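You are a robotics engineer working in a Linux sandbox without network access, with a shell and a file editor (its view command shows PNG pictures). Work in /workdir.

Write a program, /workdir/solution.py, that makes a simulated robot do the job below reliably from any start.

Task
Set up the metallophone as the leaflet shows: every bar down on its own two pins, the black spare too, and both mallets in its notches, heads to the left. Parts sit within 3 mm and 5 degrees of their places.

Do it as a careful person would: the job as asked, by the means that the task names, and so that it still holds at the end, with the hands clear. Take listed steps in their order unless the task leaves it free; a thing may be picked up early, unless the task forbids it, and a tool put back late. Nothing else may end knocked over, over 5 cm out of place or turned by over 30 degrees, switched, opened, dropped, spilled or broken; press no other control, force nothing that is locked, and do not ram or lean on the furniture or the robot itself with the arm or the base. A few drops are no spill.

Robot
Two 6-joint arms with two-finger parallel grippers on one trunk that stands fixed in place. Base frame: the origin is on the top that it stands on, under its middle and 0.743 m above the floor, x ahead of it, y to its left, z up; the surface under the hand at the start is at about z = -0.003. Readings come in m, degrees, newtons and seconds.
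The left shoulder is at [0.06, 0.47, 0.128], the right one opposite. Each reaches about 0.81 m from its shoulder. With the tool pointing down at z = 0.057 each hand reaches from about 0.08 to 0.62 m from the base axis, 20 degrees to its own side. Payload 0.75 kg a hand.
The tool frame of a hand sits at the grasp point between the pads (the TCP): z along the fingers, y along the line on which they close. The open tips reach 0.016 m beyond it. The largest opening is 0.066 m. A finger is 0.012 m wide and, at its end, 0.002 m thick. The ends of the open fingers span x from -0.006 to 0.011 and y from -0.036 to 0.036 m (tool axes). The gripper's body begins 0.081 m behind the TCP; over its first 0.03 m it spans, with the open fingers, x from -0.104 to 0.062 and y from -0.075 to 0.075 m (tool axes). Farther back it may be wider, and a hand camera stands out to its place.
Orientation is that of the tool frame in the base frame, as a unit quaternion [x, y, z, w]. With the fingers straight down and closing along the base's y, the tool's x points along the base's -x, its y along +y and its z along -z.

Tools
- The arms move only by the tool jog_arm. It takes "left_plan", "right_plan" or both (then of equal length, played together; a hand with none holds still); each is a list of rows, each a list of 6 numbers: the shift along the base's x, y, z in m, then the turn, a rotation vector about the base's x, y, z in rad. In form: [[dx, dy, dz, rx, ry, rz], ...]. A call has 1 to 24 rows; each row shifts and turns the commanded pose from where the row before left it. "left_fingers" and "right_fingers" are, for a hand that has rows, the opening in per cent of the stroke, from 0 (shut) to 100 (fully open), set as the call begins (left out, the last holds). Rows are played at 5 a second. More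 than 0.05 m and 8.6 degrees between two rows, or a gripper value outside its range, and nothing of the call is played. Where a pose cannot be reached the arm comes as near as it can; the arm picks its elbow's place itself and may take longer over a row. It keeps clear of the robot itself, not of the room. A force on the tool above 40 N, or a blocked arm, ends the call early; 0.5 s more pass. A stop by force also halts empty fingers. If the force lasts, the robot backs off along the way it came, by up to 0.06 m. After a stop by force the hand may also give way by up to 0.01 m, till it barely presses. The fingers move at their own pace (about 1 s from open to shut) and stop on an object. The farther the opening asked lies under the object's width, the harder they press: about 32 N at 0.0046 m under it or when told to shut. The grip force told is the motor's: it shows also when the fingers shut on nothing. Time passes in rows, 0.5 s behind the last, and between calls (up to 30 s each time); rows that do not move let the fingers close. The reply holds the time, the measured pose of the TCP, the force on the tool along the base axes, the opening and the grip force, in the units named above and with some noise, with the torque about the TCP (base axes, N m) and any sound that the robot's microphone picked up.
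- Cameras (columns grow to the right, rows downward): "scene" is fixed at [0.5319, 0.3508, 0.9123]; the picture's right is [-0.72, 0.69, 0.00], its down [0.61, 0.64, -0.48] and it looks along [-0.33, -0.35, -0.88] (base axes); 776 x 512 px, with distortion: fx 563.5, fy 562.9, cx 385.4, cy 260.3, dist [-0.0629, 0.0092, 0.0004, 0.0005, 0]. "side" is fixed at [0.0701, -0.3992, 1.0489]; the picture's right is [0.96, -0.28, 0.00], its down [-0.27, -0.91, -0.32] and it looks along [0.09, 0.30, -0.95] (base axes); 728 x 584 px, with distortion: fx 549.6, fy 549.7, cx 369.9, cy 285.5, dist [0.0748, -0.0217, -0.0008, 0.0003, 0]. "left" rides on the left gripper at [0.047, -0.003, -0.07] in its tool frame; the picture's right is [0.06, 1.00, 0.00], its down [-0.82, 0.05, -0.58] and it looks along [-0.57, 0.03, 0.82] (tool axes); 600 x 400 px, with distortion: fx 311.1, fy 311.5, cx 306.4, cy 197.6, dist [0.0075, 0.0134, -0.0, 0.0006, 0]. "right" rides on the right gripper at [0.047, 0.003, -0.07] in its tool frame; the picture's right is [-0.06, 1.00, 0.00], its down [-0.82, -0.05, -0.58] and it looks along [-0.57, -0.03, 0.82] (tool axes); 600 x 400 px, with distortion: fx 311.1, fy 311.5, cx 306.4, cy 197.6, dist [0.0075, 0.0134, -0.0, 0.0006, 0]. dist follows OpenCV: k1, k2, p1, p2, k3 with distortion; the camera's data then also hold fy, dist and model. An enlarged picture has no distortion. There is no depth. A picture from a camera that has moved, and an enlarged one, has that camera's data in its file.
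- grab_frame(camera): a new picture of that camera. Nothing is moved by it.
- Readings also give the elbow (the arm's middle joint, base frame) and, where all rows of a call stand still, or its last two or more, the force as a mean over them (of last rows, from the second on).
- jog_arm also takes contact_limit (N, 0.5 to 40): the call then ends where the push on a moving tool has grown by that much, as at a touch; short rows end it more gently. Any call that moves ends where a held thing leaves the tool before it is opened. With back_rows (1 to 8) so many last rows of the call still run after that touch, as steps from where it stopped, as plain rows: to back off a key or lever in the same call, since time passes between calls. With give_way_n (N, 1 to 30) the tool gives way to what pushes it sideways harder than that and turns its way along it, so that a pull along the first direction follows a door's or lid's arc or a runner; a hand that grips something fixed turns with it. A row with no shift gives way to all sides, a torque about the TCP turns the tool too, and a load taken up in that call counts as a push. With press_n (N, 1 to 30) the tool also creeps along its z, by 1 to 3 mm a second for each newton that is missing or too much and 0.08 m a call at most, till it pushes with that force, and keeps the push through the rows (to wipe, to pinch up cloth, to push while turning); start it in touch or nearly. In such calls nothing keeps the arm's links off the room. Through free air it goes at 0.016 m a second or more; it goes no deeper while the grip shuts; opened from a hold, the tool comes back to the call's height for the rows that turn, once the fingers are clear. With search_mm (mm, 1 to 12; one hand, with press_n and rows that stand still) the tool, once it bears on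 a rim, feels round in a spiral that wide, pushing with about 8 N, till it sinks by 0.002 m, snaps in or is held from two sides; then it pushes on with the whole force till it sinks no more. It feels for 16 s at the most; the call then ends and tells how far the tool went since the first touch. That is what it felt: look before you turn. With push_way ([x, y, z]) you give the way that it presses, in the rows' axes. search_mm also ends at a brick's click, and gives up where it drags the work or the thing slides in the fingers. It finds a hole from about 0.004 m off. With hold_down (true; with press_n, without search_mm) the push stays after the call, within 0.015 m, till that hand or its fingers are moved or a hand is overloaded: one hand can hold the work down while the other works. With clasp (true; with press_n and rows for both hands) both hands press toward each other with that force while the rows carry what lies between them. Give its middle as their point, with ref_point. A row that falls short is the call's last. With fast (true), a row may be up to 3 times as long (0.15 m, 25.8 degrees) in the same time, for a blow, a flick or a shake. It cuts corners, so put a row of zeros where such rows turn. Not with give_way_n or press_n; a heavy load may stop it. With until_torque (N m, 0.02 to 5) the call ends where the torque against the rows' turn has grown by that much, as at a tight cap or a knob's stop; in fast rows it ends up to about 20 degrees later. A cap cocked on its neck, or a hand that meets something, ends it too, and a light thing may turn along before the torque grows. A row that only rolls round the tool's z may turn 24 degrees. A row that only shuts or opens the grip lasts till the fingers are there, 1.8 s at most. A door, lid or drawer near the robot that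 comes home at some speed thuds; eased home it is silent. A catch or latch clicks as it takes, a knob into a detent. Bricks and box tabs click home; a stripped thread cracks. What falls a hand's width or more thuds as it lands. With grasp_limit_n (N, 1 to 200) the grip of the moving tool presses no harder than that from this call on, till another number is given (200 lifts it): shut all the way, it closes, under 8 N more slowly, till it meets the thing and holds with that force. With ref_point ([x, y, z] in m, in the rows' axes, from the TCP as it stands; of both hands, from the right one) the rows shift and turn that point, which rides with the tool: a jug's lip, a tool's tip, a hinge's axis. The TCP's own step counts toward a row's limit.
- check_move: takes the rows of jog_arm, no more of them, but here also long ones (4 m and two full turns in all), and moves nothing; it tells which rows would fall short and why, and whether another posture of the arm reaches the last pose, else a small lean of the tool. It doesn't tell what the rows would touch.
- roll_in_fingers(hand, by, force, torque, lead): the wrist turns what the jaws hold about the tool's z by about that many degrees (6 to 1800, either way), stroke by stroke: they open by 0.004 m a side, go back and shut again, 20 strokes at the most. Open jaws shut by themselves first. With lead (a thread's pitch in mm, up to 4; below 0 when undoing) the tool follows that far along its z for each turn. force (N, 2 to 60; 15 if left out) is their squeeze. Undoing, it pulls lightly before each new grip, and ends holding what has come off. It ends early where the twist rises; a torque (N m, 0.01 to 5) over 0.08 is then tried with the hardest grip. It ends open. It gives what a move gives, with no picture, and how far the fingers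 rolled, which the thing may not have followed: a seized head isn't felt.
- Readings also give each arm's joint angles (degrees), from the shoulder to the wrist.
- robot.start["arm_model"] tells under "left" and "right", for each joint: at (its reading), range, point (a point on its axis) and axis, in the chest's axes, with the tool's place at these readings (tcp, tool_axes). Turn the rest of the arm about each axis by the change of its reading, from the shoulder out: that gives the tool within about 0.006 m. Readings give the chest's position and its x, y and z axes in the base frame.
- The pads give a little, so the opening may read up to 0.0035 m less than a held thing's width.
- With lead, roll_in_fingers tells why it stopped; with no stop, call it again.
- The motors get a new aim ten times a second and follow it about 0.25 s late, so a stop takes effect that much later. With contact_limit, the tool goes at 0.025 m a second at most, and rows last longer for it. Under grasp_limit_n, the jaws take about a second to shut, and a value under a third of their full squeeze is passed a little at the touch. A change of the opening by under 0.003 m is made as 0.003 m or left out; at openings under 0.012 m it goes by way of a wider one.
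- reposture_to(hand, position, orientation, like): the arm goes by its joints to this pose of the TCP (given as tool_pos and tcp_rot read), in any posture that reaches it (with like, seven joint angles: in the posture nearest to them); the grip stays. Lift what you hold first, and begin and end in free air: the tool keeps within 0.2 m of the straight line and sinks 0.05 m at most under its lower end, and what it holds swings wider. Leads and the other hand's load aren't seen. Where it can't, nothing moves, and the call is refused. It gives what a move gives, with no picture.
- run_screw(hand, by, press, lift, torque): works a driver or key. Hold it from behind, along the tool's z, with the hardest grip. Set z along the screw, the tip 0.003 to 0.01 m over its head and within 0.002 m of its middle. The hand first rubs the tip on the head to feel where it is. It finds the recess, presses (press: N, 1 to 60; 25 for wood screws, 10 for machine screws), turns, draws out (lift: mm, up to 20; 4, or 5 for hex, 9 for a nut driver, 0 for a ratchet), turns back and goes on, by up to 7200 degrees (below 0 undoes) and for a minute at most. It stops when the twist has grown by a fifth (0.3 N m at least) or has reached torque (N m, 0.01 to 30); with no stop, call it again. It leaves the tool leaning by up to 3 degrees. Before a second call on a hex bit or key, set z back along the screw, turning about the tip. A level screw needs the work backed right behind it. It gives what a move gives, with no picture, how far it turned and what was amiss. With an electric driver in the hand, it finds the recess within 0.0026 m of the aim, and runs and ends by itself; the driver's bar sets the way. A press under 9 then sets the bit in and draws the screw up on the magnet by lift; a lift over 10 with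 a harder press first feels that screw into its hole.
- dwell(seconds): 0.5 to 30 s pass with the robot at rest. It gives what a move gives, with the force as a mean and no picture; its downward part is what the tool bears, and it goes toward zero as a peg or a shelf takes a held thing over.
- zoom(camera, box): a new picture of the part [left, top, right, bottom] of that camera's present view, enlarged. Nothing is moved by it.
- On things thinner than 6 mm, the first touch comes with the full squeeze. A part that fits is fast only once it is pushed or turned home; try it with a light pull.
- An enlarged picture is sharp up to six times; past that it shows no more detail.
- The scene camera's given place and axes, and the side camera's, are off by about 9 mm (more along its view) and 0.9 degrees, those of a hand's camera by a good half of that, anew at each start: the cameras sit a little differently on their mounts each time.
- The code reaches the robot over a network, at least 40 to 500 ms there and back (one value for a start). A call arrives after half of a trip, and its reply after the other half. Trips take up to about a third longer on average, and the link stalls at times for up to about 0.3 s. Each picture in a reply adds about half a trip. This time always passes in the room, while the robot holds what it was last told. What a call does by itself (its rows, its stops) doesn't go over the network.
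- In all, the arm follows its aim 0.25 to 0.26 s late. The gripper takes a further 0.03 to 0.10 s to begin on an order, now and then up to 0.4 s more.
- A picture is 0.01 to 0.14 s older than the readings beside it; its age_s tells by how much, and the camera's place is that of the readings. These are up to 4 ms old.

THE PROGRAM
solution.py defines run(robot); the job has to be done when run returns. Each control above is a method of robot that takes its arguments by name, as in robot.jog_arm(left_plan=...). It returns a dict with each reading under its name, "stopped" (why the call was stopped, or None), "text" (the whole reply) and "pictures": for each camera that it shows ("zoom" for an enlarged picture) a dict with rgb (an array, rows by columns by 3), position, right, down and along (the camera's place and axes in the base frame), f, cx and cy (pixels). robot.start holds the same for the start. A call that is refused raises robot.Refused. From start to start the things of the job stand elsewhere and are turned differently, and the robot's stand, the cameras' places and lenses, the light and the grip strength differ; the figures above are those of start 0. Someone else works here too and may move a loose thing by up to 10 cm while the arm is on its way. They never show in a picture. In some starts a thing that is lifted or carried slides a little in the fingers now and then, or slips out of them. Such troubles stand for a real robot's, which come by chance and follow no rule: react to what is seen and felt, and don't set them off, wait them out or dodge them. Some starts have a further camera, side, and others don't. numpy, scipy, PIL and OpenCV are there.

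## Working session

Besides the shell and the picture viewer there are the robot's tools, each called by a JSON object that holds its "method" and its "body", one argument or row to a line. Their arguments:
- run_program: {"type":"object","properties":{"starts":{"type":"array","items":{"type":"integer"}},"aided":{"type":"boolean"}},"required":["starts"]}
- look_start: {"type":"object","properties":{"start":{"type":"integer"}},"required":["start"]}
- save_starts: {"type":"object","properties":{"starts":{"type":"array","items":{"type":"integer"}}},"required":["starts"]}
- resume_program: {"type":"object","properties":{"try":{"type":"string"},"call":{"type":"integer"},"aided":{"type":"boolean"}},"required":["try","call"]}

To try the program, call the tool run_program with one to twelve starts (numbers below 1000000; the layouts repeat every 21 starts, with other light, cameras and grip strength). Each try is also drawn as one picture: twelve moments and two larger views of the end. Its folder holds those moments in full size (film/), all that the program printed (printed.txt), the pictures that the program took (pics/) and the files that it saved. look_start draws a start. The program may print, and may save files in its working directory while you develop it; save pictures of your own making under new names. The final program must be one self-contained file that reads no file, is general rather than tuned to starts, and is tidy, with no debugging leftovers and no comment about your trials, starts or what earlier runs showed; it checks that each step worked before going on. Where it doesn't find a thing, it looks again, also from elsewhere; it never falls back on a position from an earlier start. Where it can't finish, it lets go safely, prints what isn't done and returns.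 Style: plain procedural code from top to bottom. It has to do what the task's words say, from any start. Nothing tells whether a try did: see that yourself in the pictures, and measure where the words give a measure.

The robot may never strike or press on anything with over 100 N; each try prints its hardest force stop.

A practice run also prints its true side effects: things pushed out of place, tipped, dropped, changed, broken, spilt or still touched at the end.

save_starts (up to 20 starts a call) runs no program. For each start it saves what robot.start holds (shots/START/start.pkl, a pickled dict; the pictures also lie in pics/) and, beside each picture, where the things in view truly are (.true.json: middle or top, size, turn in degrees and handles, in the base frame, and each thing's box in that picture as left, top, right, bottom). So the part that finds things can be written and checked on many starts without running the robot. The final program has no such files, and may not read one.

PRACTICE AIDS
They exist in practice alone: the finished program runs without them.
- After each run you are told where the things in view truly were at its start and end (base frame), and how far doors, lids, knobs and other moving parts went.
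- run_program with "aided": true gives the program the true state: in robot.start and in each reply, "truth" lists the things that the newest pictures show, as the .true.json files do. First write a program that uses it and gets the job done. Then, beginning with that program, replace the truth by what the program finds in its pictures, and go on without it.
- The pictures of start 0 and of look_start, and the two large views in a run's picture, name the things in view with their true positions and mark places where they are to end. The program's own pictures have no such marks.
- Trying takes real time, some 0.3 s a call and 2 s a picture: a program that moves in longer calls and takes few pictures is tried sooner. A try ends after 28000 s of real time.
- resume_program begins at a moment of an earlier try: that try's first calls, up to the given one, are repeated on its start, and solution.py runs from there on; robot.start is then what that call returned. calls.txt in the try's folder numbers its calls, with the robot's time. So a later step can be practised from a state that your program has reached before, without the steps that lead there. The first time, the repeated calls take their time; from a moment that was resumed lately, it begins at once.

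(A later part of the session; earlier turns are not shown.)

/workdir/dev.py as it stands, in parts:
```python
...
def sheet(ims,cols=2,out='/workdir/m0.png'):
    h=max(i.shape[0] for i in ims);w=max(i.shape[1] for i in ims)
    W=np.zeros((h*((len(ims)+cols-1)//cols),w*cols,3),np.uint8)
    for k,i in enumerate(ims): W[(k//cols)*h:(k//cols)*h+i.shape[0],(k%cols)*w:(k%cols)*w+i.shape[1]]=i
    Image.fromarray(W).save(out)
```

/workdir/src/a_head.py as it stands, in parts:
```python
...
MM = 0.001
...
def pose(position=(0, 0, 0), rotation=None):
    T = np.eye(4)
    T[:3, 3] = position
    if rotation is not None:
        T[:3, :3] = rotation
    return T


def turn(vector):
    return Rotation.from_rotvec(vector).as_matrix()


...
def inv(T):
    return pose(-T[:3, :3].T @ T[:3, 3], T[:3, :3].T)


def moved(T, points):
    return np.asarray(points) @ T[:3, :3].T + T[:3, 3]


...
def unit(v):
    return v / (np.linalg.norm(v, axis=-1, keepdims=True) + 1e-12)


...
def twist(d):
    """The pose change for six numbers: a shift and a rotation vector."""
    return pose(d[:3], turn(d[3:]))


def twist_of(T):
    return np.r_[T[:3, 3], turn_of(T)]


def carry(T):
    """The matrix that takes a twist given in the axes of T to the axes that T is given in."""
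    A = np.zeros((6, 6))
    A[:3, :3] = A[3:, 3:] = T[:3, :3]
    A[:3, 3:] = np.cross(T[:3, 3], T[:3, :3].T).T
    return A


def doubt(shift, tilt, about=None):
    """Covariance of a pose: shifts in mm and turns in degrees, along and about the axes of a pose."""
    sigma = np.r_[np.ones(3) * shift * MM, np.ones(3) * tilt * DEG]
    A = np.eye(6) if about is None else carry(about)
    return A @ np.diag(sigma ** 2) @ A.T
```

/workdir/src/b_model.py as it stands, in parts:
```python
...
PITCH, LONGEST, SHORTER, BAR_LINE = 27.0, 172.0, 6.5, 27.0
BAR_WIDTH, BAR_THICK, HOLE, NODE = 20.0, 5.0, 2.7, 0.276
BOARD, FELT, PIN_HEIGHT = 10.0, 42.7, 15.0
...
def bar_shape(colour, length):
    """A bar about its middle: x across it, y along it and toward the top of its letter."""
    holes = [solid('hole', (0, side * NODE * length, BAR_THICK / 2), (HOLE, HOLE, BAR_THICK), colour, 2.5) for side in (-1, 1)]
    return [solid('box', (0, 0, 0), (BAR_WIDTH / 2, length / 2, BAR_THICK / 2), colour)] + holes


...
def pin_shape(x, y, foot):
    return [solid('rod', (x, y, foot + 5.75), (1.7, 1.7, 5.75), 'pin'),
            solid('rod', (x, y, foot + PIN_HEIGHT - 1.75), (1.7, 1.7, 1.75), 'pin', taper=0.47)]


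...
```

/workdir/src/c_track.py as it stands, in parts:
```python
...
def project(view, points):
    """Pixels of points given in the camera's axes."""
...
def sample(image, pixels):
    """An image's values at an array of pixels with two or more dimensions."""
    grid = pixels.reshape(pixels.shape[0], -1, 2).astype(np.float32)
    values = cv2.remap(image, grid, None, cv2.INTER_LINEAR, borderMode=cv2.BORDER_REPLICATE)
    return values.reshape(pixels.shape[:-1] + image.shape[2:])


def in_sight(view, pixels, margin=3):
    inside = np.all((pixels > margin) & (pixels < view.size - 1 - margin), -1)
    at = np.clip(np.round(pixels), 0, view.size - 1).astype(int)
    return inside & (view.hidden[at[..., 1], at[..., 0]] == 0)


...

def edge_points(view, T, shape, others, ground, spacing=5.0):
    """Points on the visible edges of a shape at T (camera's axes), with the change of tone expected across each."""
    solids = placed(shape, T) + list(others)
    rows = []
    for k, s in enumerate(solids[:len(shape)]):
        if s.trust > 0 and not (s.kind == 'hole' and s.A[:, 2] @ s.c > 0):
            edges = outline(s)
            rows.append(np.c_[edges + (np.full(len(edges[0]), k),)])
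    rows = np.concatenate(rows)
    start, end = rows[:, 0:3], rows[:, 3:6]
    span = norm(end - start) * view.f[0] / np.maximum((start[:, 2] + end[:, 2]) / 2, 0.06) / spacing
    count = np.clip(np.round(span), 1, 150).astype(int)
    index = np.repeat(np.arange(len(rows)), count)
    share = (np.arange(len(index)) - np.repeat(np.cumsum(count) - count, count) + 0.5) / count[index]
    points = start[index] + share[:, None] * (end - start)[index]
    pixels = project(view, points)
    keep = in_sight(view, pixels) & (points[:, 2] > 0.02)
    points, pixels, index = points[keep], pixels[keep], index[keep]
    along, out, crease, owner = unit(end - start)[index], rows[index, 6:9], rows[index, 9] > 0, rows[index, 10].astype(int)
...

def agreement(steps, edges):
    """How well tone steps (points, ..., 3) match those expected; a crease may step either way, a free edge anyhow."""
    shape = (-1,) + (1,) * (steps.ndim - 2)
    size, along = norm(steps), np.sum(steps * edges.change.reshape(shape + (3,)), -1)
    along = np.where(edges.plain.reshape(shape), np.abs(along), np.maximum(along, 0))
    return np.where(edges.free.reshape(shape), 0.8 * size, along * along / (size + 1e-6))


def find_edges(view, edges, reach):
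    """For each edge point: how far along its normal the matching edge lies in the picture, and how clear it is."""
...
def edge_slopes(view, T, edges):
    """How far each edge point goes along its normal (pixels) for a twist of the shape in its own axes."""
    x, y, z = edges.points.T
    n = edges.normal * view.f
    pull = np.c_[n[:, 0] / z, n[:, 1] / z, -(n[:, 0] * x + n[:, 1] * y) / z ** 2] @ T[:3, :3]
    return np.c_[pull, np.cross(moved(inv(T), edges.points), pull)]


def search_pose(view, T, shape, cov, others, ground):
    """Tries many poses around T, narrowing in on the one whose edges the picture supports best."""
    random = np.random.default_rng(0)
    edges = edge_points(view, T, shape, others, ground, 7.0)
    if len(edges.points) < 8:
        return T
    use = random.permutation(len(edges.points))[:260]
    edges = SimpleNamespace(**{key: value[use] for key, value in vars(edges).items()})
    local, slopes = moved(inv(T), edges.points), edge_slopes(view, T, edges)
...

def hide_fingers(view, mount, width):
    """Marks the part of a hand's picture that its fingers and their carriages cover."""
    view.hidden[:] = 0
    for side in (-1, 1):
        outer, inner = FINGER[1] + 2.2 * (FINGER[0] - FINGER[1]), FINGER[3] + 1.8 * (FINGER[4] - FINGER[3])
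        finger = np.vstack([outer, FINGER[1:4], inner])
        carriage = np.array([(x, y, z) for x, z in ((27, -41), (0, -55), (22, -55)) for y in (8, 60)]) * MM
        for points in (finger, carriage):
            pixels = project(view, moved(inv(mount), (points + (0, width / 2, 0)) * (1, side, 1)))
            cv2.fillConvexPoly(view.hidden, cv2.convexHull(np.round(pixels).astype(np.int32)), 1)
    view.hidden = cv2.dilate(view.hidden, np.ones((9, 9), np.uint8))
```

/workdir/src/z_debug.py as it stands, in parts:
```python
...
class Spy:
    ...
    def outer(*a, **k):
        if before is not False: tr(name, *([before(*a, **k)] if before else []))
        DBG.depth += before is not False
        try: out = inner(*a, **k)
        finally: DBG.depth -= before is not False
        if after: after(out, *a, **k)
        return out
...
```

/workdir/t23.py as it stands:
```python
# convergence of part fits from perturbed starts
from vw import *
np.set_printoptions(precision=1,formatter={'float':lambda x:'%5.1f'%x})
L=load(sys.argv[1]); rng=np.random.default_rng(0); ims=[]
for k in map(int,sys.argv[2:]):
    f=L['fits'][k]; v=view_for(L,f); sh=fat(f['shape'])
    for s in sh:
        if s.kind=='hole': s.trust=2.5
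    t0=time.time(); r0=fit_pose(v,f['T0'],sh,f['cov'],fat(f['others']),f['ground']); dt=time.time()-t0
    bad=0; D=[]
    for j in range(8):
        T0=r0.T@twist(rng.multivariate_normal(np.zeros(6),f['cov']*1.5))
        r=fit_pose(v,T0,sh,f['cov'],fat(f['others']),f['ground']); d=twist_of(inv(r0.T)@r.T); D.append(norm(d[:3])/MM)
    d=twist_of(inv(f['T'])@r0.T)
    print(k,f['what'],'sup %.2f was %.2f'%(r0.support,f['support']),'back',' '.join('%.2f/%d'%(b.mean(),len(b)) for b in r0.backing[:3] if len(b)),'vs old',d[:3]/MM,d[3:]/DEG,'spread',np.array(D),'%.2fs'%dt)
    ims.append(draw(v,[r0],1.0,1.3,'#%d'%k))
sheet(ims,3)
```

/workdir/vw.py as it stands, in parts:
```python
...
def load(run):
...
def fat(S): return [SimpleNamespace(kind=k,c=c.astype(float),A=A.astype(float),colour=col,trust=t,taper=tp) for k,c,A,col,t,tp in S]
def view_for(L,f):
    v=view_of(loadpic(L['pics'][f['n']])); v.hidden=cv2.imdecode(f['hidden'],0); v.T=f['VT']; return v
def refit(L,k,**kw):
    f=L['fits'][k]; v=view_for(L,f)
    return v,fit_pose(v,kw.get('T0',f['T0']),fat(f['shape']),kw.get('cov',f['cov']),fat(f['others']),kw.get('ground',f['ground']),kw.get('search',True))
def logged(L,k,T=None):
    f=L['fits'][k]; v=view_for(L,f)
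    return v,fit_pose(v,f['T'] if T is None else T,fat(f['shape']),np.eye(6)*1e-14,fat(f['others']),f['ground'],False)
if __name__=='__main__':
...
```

View /workdir/m0.png

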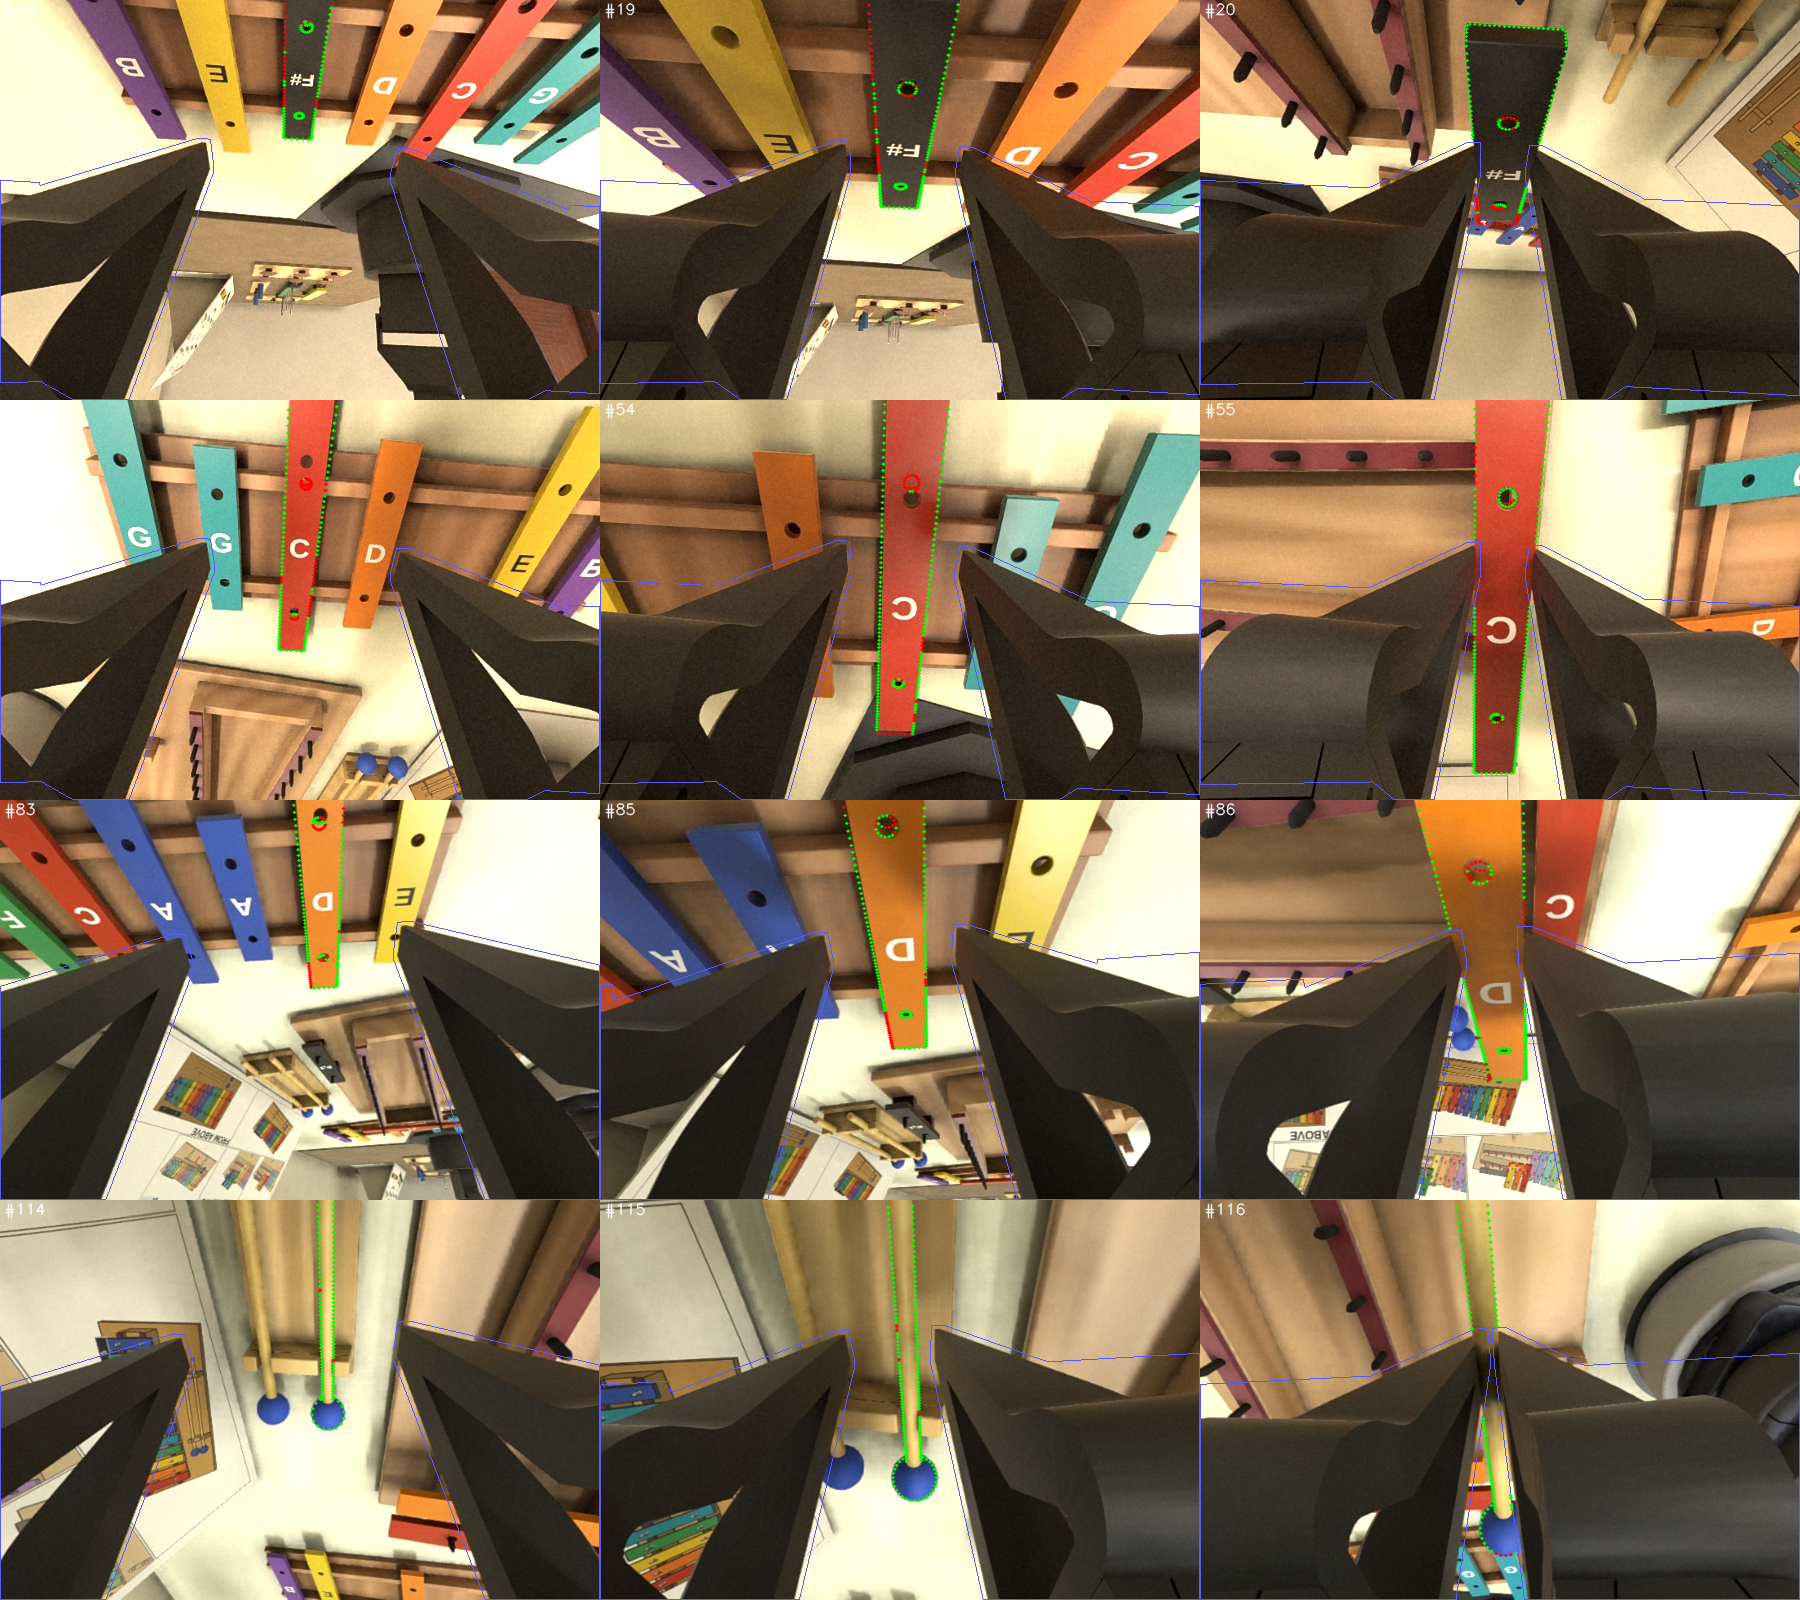

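```bash
cd /workdir && python3 - <<'E'
p='src/c_track.py'; s=open(p).read()
a=s.index('def search_pose'); b=s.index('def hide_fingers')
s=s[:a]+'''def search_pose(view, T, cov, edges, widest):
    """Tries many poses around T, narrowing in on the one at which the picture supports these edges best."""
    if len(edges.points) < 8:
        return T
    random = np.random.default_rng(0)
    edges = some_of(edges, random.permutation(len(edges.points))[:260])
    local = moved(inv(T), edges.points)
    pivot = pose(local.mean(0))
    prior = carry(inv(pivot)) @ cov @ carry(inv(pivot)).T
    slopes, local, stiff = edge_slopes(view, T @ pivot, edges), local - local.mean(0), np.linalg.inv(prior)
    trials = random.multivariate_normal(np.zeros(6), prior * 1.5, min(900000 // len(local), 9000))
    trials[0] = 0
    blur = np.clip(np.sqrt(np.mean(np.sum(slopes @ prior * slopes, 1))) / 4, 1.2, widest)
    while True:
        soft = cv2.GaussianBlur(view.tone, (0, 0), blur * 0.7)
        R = T[:3, :3] @ turn(trials[:, 3:])
        points = np.einsum('hij,nj->nhi', R, local, optimize=True) + moved(T @ pivot, trials[:, :3])
        pixels = project(view, points.astype(np.float32))
        step = edges.normal[:, None] * blur
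        match = agreement(sample(soft, pixels + step) - sample(soft, pixels - step), edges)
        match = np.where(in_sight(view, pixels, 0), match / (match + 0.1), 0.15)
        score = edges.weight @ match / edges.weight.sum() - 0.002 * np.sum(trials @ stiff * trials, 1)
        best = trials[np.argsort(-score)[:30]]
        if blur < 1.2:
            return T @ pivot @ twist(best[0]) @ inv(pivot)
        blur *= 0.7
        near = np.linalg.inv(slopes.T @ slopes / len(slopes) / (1.5 * blur) ** 2 + stiff * 4)
        trials = np.r_[best, np.repeat(best, 30, 0) + random.multivariate_normal(np.zeros(6), near, 900)]


def refine_pose(view, T, T0, cov, edges_at):
    """Draws a shape from T onto the nearest edges. support is the share of them that show, off the way from T0 in sigmas."""
    stiff = np.linalg.inv(cov)
    for reach in (4.0, 3.0, 2.0, 2.0):
        edges = edges_at(T)
        if len(edges.points) < 8:
            return SimpleNamespace(T=T0, support=0.0, count=0, off=0.0)
        gap, clear = find_edges(view, edges, reach)
        slopes, so_far, d = edge_slopes(view, T, edges), twist_of(inv(T0) @ T), np.zeros(6)
        for _ in range(4):
            weight = edges.weight * clear / (1 + ((gap - slopes @ d) / (0.3 * reach)) ** 2) ** 2
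            d = np.linalg.solve((slopes.T * weight) @ slopes + stiff, (slopes.T * weight) @ gap - stiff @ so_far)
        T = T @ twist(d)
    good, firm, so_far = clear * (np.abs(gap - slopes @ d) < 1.2), edges.weight * ~edges.plain, twist_of(inv(T0) @ T)
    return SimpleNamespace(T=T, support=firm @ good / (firm.sum() + 1e-9), count=firm @ good, edges=edges, good=good,
                           off=np.sqrt(so_far @ stiff @ so_far), lines=slopes[edges.long])


def merit_of(fit):
    return fit.support - 0.002 * fit.off ** 2


def fit_pose(view, T0, shape, cov, others=(), ground='table'):
    """Fits a shape expected at T0 (camera's axes) with covariance cov (its own axes) to the edges in a picture.

    A second search keeps the long edges where the first one has put them and looks for the small features alone.
    """
    def edges_at(T):
        return edge_points(view, T, shape, others, ground)

    first = refine_pose(view, search_pose(view, T0, cov, edges_at(T0), 5.0), T0, cov, edges_at)
    if first.count < 8:
        return first
    held = first.lines.T @ first.lines / max(len(first.lines), 1) / 0.8 ** 2
    left = np.linalg.inv(held + np.linalg.inv(cov))
    T = T0 @ twist(left @ held @ twist_of(inv(T0) @ first.T))
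    edges = edges_at(T)
    second = refine_pose(view, search_pose(view, T, left * 1.5, some_of(edges, ~edges.long), 2.4), T0, cov, edges_at)
    return max(first, second, key=merit_of)


'''+s[b:]
s=s.replace('''def agreement(steps, edges):''','''def some_of(edges, chosen):
    return SimpleNamespace(**{key: value[chosen] for key, value in vars(edges).items()})


def agreement(steps, edges):''')
s=s.replace('def edge_points(view, T, shape, others, ground, spacing=5.0):','def edge_points(view, T, shape, others, ground):').replace('/ 2, 0.06) / spacing','/ 2, 0.06) / 5')
open(p,'w').write(s)
p='vw.py'; s=open(p).read()
s=s.replace(",kw.get('search',True))",")")
s=s.replace("return v,fit_pose(v,f['T'] if T is None else T,fat(f['shape']),np.eye(6)*1e-14,fat(f['others']),f['ground'],False)",
"T=f['T'] if T is None else T; sh,ot=fat(f['shape']),fat(f['others'])\n    return v,refine_pose(v,T,T,np.eye(6)*1e-14,lambda X:edge_points(v,X,sh,ot,f['ground']))")
open(p,'w').write(s)
p='t23.py'; s=open(p).read()
s=s.replace("for b in r0.backing[:3] if len(b))","for b in [r0.good[r0.edges.owner==j] for j in range(3)] if len(b))")
s=s.replace("    t0=time.time();","    u=unit(inv(f['T0'])[:3,3]); f['cov'][:3,:3]+=np.outer(u,u)*(float(os.environ.get('LOS',6))*MM)**2\n    t0=time.time();")
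open(p,'w').write(s)
E
python3 t23.py 14 16 19 20 51 54 55 83 85 86 114 115 116
```

```text
16 black sup 0.75 was 0.70 back 0.69/76 0.84/19 0.94/16 vs old [ -0.1  -0.4  -0.8] [  1.4  -0.3  -0.2] spread [  0.2   2.6   0.8   2.6   2.1   0.4   5.7   3.4] 0.27s
19 black sup 0.76 was 0.72 back 0.76/124 0.62/16 1.00/16 vs old [  0.1  -2.3   0.7] [  0.4  -0.1   0.0] spread [  1.5   0.2   0.3   1.7   0.0   0.3   0.2   0.2] 0.21s
20 black sup 0.87 was 0.86 back 0.86/122 0.80/16 1.00/16 vs old [ -0.0   0.1  -0.1] [  0.1   0.1  -0.0] spread [  0.0   0.0   0.0   0.1   0.0   0.0   0.1   0.1] 0.29s
51 red sup 0.92 was 0.76 back 0.97/115 0.89/18 0.67/21 vs old [  0.0  10.4   2.4] [ -3.8   0.1   0.1] spread [  1.5   1.5   0.4   1.6   2.2   2.0   1.7   0.8] 0.25s
54 red sup 0.85 was 0.85 back 0.93/156 0.71/21 0.38/16 vs old [ -0.1   7.0  -1.6] [ -2.4  -0.1   0.0] spread [  0.4   0.4   0.2   0.7   1.0   0.7   0.5   0.8] 0.21s
55 red sup 0.91 was 0.95 back 0.96/149 0.84/19 0.62/16 vs old [ -0.1  -0.0  -0.7] [  0.5   0.2  -0.0] spread [  0.0   0.2   0.3   0.2   0.1   0.1   0.2   0.3] 0.27s
83 orange sup 0.82 was 0.83 back 0.85/104 0.70/20 0.81/16 vs old [  0.0  -0.9   0.9] [ -0.3  -0.1  -0.0] spread [  0.1   0.8  23.0   0.8   1.4   0.5   0.4   0.3] 0.21s
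85 orange sup 0.80 was 0.78 back 0.84/146 0.57/21 1.00/16 vs old [ -0.0   0.5  -0.6] [  0.2  -0.4  -0.0] spread [  0.4   6.7   0.0   0.3   0.5   0.2   0.1   0.2] 0.23s
86 orange sup 0.86 was 0.88 back 0.96/139 0.47/19 1.00/16 vs old [  0.1   1.9  -0.6] [  0.3  -2.5   0.0] spread [  2.8   0.1   0.2   4.2   4.2   0.1   0.1   0.4] 0.27s
114 ball sup 0.99 was 0.92 back 1.00/14 0.98/98 vs old [ -0.2  -1.4  -1.5] [ -0.3  -0.0   0.0] spread [  0.9   0.2   1.5   2.1   0.7   1.5   0.3   1.3] 0.22s
115 ball sup 0.95 was 0.68 back 1.00/28 0.91/142 vs old [  0.0   0.3   0.2] [ -0.2  -0.0   0.0] spread [  0.1   0.1   0.7   0.0   0.1   0.4   0.1   0.1] 0.24s
116 ball sup 0.89 was 0.33 back 0.76/16 1.00/76 vs old [  0.1   1.3   0.5] [  1.3  -0.0   0.7] spread [  1.4   3.0   0.7   0.2   2.2   1.8   0.9   3.8] 0.19s
```

View /workdir/m0.png

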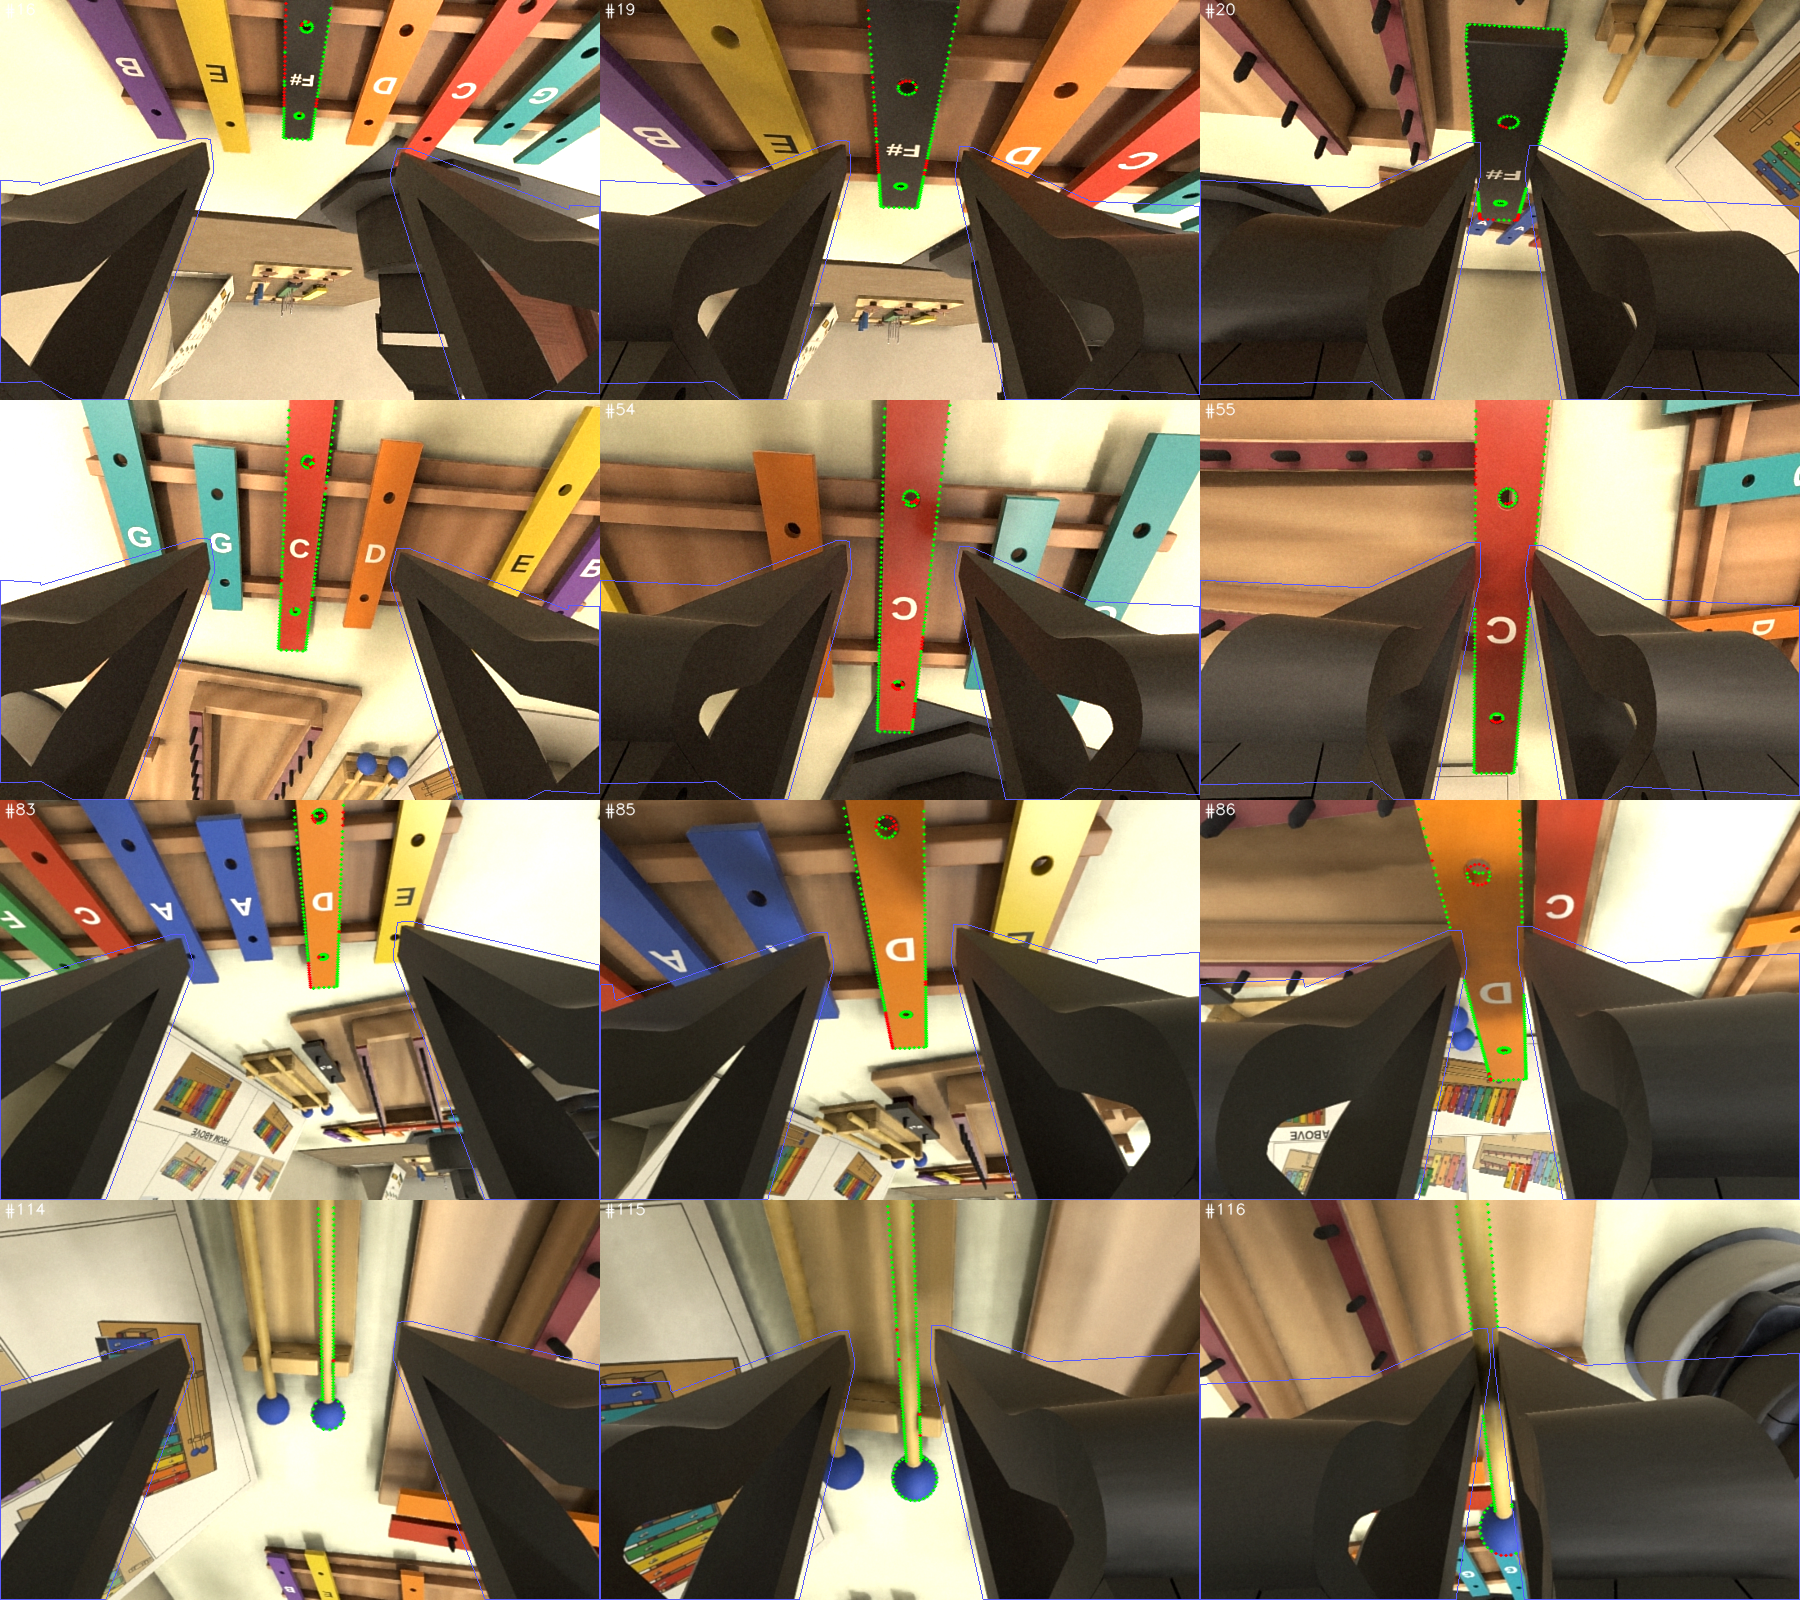

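```bash
cd /workdir && cat > t24.py <<'E'
# crops around the holes of refitted bars
from vw import *
L=load(sys.argv[1]); ims=[]; mode=sys.argv[2]
for k in map(int,sys.argv[3:]):
    f=L['fits'][k]; v=view_for(L,f); sh=fat(f['shape'])
    for s in sh:
        if s.kind=='hole': s.trust=2.5
    r=fit_pose(v,f['T0'],sh,f['cov'],fat(f['others']),f['ground']) if mode=='refit' else logged(L,k)[1]
    for j in (1,2):
        c=project(v,moved(r.T,sh[j].c))
        if not in_sight(v,c[None])[0]: continue
        sc=6; M=np.array([[sc,0,110-c[0]*sc],[0,sc,110-c[1]*sc]])
        im=cv2.warpAffine(np.clip(v.rgb*1.4,0,255).astype(np.uint8),M,(220,220),flags=cv2.INTER_CUBIC)
        for u,g in zip(r.edges.pixels,r.good): cv2.circle(im,tuple(np.round(M@np.r_[u,1]).astype(int)),1,(0,255,0) if g>0.4 else (255,0,255),-1)
        cv2.putText(im,str(k),(4,14),0,0.5,(255,255,255),1); ims.append(im)
sheet(ims,8)
E
python3 t24.py 14 refit 19 20 26 54 55 59 65 79 85 86 88 94 100 110 82 113
```

```text
(no output)
```

View /workdir/m0.png

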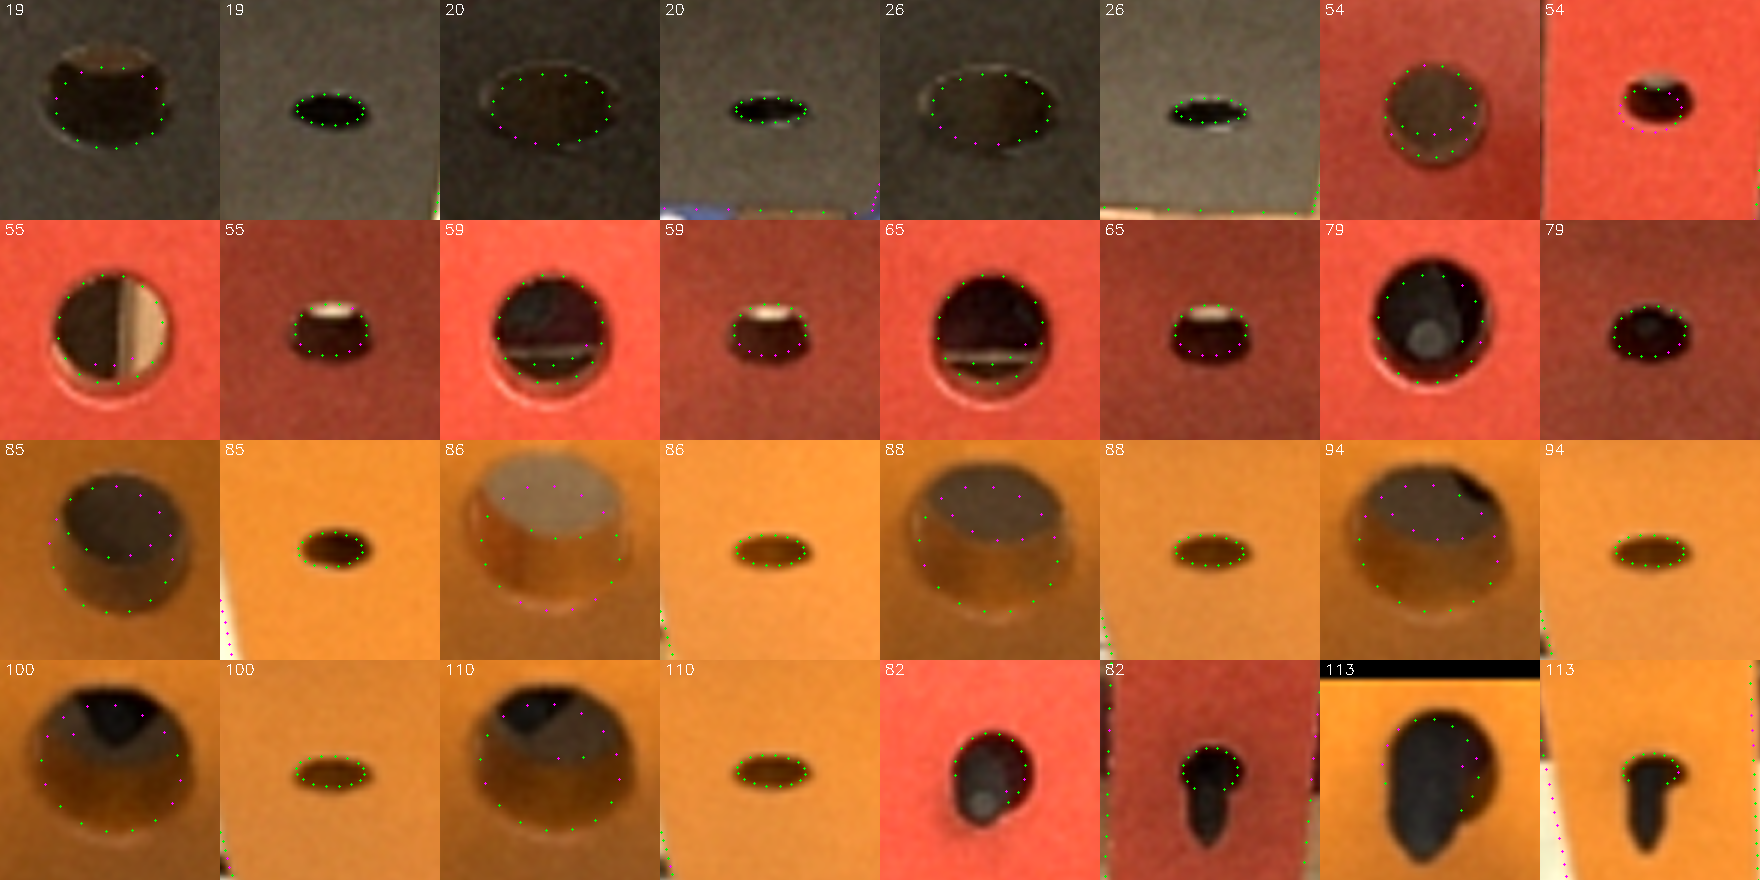

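```bash
cd /workdir && cat > t25.py <<'E'
from vw import *
L=load(14)
def quick(v,f,sh,cov):
    ot=fat(f['others']); return refine_pose(v,f['T'],f['T'],cov,lambda X:edge_points(v,X,sh,ot,f['ground']))
V={}
ks=[20,26,32,55,59,65,79,85,86,88,94,100,110]
for k in ks: V[k]=view_for(L,L['fits'][k])
for r in (2.7,2.9,3.0,3.1,3.2,3.3,3.4):
    out=[];hs=[]
    for k in ks:
        f=L['fits'][k]; sh=fat(f['shape'])
        for s in sh:
            if s.kind=='hole': s.trust=2.5; s.A=np.diag([r,r,5])*MM
        q=quick(V[k],f,sh,doubt(np.array([1,3,3]),3)); out.append(q.support)
        g,c=find_edges(V[k],q.edges,2.0); m=(q.edges.owner>0)&(c>0.5); hs.append(np.mean(g[m]*q.edges.points[m,2]/311/MM))
    print('hole',r,'%.3f'%np.mean(out),'mean gap mm %.3f'%np.mean(hs))
ks=[k for k,f in enumerate(L['fits']) if f['what']=='frame' and 20<k<113][::3]
for k in ks: V[k]=view_for(L,L['fits'][k])
for r in (1.6,1.7,1.8,1.9,2.0,2.1):
    out=[];hs=[]
    for k in ks:
        f=L['fits'][k]; sh=fat(f['shape'])
        for s in sh:
            if s.kind=='rod': s.A=s.A*[r/1.7,r/1.7,1]
        q=quick(V[k],f,sh,f['cov']); out.append(q.support)
        g,c=find_edges(V[k],q.edges,2.0); m=np.array([sh[o].kind=='rod' and sh[o].taper==1 for o in q.edges.owner])&(c>0.5); z=q.edges.points[:,2]
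        hs+=list(zip(z[m],g[m]*z[m]/311/MM))
    hs=np.array(hs); print('pin',r,'%.3f'%np.mean(out),'gap by depth',[round(float(np.median(hs[(hs[:,0]>a)&(hs[:,0]<b),1])),2) for a,b in ((0,.07),(.07,.1),(.1,.14),(.14,.3)) if ((hs[:,0]>a)&(hs[:,0]<b)).any()])
E
python3 t25.py
```

```text
hole 2.7 0.857 mean gap mm -0.067
hole 2.9 0.875 mean gap mm -0.003
hole 3.0 0.898 mean gap mm 0.043
hole 3.1 0.895 mean gap mm 0.096
hole 3.2 0.875 mean gap mm 0.157
hole 3.3 0.846 mean gap mm 0.189
hole 3.4 0.819 mean gap mm 0.196
pin 1.6 0.768 gap by depth [0.05, 0.12, 0.11, -0.27]
pin 1.7 0.818 gap by depth [0.12, 0.11, 0.01, -0.43]
pin 1.8 0.842 gap by depth [0.1, 0.02, -0.11, -0.54]
pin 1.9 0.818 gap by depth [-0.02, -0.08, -0.16, -0.57]
pin 2.0 0.750 gap by depth [-0.08, -0.24, -0.2, -0.62]
pin 2.1 0.706 gap by depth [-0.03, -0.08, -0.15, -0.49]
```

```bash
cd /workdir && sed -i 's/BAR_WIDTH, BAR_THICK, HOLE, NODE = 20.0, 5.0, 2.7, 0.276/BAR_WIDTH, BAR_THICK, HOLE, NODE = 20.0, 5.0, 3.0, 0.276/; s/(1.7, 1.7, 5.75)/(1.8, 1.8, 5.75)/; s/(1.7, 1.7, 1.75), .pin., taper=0.47/(1.8, 1.8, 1.75), '"'pin'"', taper=0.45/' src/b_model.py && grep -n "1.8, 1.8" src/b_model.py && sed -i "s/if s.kind=='hole': s.trust=2.5$/if s.kind=='hole': s.trust=2.5; s.A=np.diag([3,3,5])*MM/" t23.py t24.py && cat > t25.py <<'E'
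from vw import *
L=load(14)
def quick(v,f,sh,cov):
    ot=fat(f['others']); return refine_pose(v,f['T'],f['T'],cov,lambda X:edge_points(v,X,sh,ot,f['ground']))
V={}
ks=[20,26,32,55,59,65,79,86,88,94,100,110]
for k in ks: V[k]=view_for(L,L['fits'][k])
for w,n in ((19.4,.276),(19.7,.276),(20,.276),(20.3,.276),(20.6,.276),(20,.272),(20,.274),(20,.278),(20,.28)):
    out=[];hs=[]
    for k in ks:
        f=L['fits'][k]; ln=f['shape'][0][2][1,1]*2/MM; BAR_WIDTH=w; NODE=n; sh=bar_shape(f['what'],ln)
        q=quick(V[k],f,sh,doubt(np.array([1,3,3]),3)); out.append(q.support)
        g,c=find_edges(V[k],q.edges,2.0); hs.append(np.sum(q.edges.weight*c*np.minimum(g*g,1))/np.sum(q.edges.weight*c))
    print(w,n,'%.3f'%np.mean(out),'ms gap %.3f'%np.mean(hs),np.round(hs,2))
E
python3 t25.py; python3 t23.py 14 16 19 20 51 54 55 83 85 86 88 94
```

```text
60:    return [solid('rod', (x, y, foot + 5.75), (1.8, 1.8, 5.75), 'pin'),
61:            solid('rod', (x, y, foot + PIN_HEIGHT - 1.75), (1.8, 1.8, 1.75), 'pin', taper=0.45)]
19.4 0.276 0.906 ms gap 0.278 [0.18 0.21 0.17 0.21 0.24 0.29 0.25 0.48 0.27 0.38 0.25 0.41]
19.7 0.276 0.906 ms gap 0.278 [0.18 0.21 0.17 0.21 0.24 0.29 0.25 0.48 0.27 0.38 0.25 0.41]
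20 0.276 0.906 ms gap 0.278 [0.18 0.21 0.17 0.21 0.24 0.29 0.25 0.48 0.27 0.38 0.25 0.41]
20.3 0.276 0.906 ms gap 0.278 [0.18 0.21 0.17 0.21 0.24 0.29 0.25 0.48 0.27 0.38 0.25 0.41]
20.6 0.276 0.906 ms gap 0.278 [0.18 0.21 0.17 0.21 0.24 0.29 0.25 0.48 0.27 0.38 0.25 0.41]
20 0.272 0.906 ms gap 0.278 [0.18 0.21 0.17 0.21 0.24 0.29 0.25 0.48 0.27 0.38 0.25 0.41]
20 0.274 0.906 ms gap 0.278 [0.18 0.21 0.17 0.21 0.24 0.29 0.25 0.48 0.27 0.38 0.25 0.41]
20 0.278 0.906 ms gap 0.278 [0.18 0.21 0.17 0.21 0.24 0.29 0.25 0.48 0.27 0.38 0.25 0.41]
20 0.28 0.906 ms gap 0.278 [0.18 0.21 0.17 0.21 0.24 0.29 0.25 0.48 0.27 0.38 0.25 0.41]
16 black sup 0.77 was 0.70 back 0.70/76 1.00/20 0.75/16 vs old [ -0.0  -1.0  -0.4] [  1.2  -0.3  -0.1] spread [  0.4   1.4   0.5   1.3   1.2   0.6   1.9   2.1] 0.22s
19 black sup 0.81 was 0.72 back 0.73/124 1.00/18 1.00/16 vs old [ -0.0  -1.7   0.0] [  0.8   0.1  -0.1] spread [  0.7   0.5   0.5   0.8   0.1   0.5   0.4   0.4] 0.19s
20 black sup 0.89 was 0.86 back 0.86/122 0.94/16 1.00/16 vs old [ -0.0   0.1  -0.1] [  0.1  -0.1   0.0] spread [  0.0   0.0   0.1   0.1   0.0   0.1   0.1   0.1] 0.28s
51 red sup 0.90 was 0.76 back 0.96/115 0.78/18 0.71/21 vs old [  0.0  10.2   2.5] [ -3.6   0.3   0.0] spread [  1.1   0.9   0.2   1.3   2.1   1.7   1.1   0.1] 0.19s
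54 red sup 0.88 was 0.85 back 0.92/155 0.85/20 0.69/16 vs old [ -0.1   7.2  -1.6] [ -2.6   0.1   0.1] spread [  0.4   0.3   0.1   0.5   0.8   0.6   0.2   0.6] 0.18s
55 red sup 0.94 was 0.95 back 0.96/150 0.84/19 1.00/16 vs old [ -0.1   0.3  -0.7] [  0.3   0.3   0.0] spread [  0.0   0.3   0.2   0.2   0.0   0.1   0.1   0.1] 0.23s
83 orange sup 0.78 was 0.83 back 0.84/104 0.60/20 0.75/16 vs old [  0.0  -1.4   1.3] [ -0.2  -0.4  -0.1] spread [  0.2   0.8  19.1   1.0   0.6   0.4   0.4   0.8] 0.17s
85 orange sup 0.78 was 0.78 back 0.83/147 0.61/21 0.81/16 vs old [ -0.0   0.1  -0.4] [  0.3  -0.3  -0.0] spread [  0.7   6.6   2.7   0.3   0.5   0.4   0.2   6.0] 0.20s
86 orange sup 0.83 was 0.88 back 0.96/139 0.54/20 0.62/16 vs old [  0.1   1.2  -0.5] [  0.4  -2.3   0.0] spread [  2.4   0.1   0.3   2.8   0.1   0.1   0.1   0.1] 0.26s
88 orange sup 0.90 was 0.88 back 0.94/140 0.74/20 1.00/16 vs old [ -0.1   0.3   0.4] [  0.2  -0.1   0.1] spread [  0.6   0.4   0.7   0.3   0.6   0.5   0.3   1.0] 0.26s
94 orange sup 0.88 was 0.86 back 0.93/141 0.75/20 0.81/16 vs old [ -0.2   0.1   0.5] [  0.2   0.8  -0.0] spread [  0.9   0.2   0.3   0.0   1.2   0.4   0.8   2.0] 0.29s
```

```bash
cd /workdir && sed -i 's/BAR_WIDTH=w; NODE=n;/import dev; dev.BAR_WIDTH=w; dev.NODE=n;/' t25.py && python3 t25.py; python3 t24.py 14 refit 19 54 55 59 65 83 85 86 88 94 100 110
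```

```text
19.4 0.276 0.920 ms gap 0.190 [0.24 0.21 0.18 0.13 0.14 0.18 0.22 0.17 0.2  0.2  0.22 0.19]
19.7 0.276 0.921 ms gap 0.208 [0.21 0.19 0.14 0.14 0.15 0.21 0.24 0.33 0.23 0.22 0.2  0.23]
20 0.276 0.906 ms gap 0.278 [0.18 0.21 0.17 0.21 0.24 0.29 0.25 0.48 0.27 0.38 0.25 0.41]
20.3 0.276 0.829 ms gap 0.365 [0.21 0.29 0.24 0.36 0.38 0.38 0.25 0.48 0.43 0.45 0.45 0.45]
20.6 0.276 0.765 ms gap 0.398 [0.33 0.38 0.34 0.41 0.42 0.4  0.24 0.58 0.32 0.46 0.43 0.47]
20 0.272 0.856 ms gap 0.280 [0.25 0.25 0.21 0.25 0.16 0.3  0.24 0.32 0.36 0.37 0.36 0.28]
20 0.274 0.867 ms gap 0.288 [0.21 0.23 0.19 0.25 0.3  0.34 0.24 0.39 0.35 0.31 0.31 0.33]
20 0.278 0.906 ms gap 0.248 [0.18 0.22 0.17 0.18 0.2  0.22 0.28 0.28 0.32 0.24 0.32 0.37]
20 0.28 0.890 ms gap 0.239 [0.23 0.25 0.19 0.2  0.24 0.22 0.2  0.34 0.22 0.24 0.21 0.32]
```

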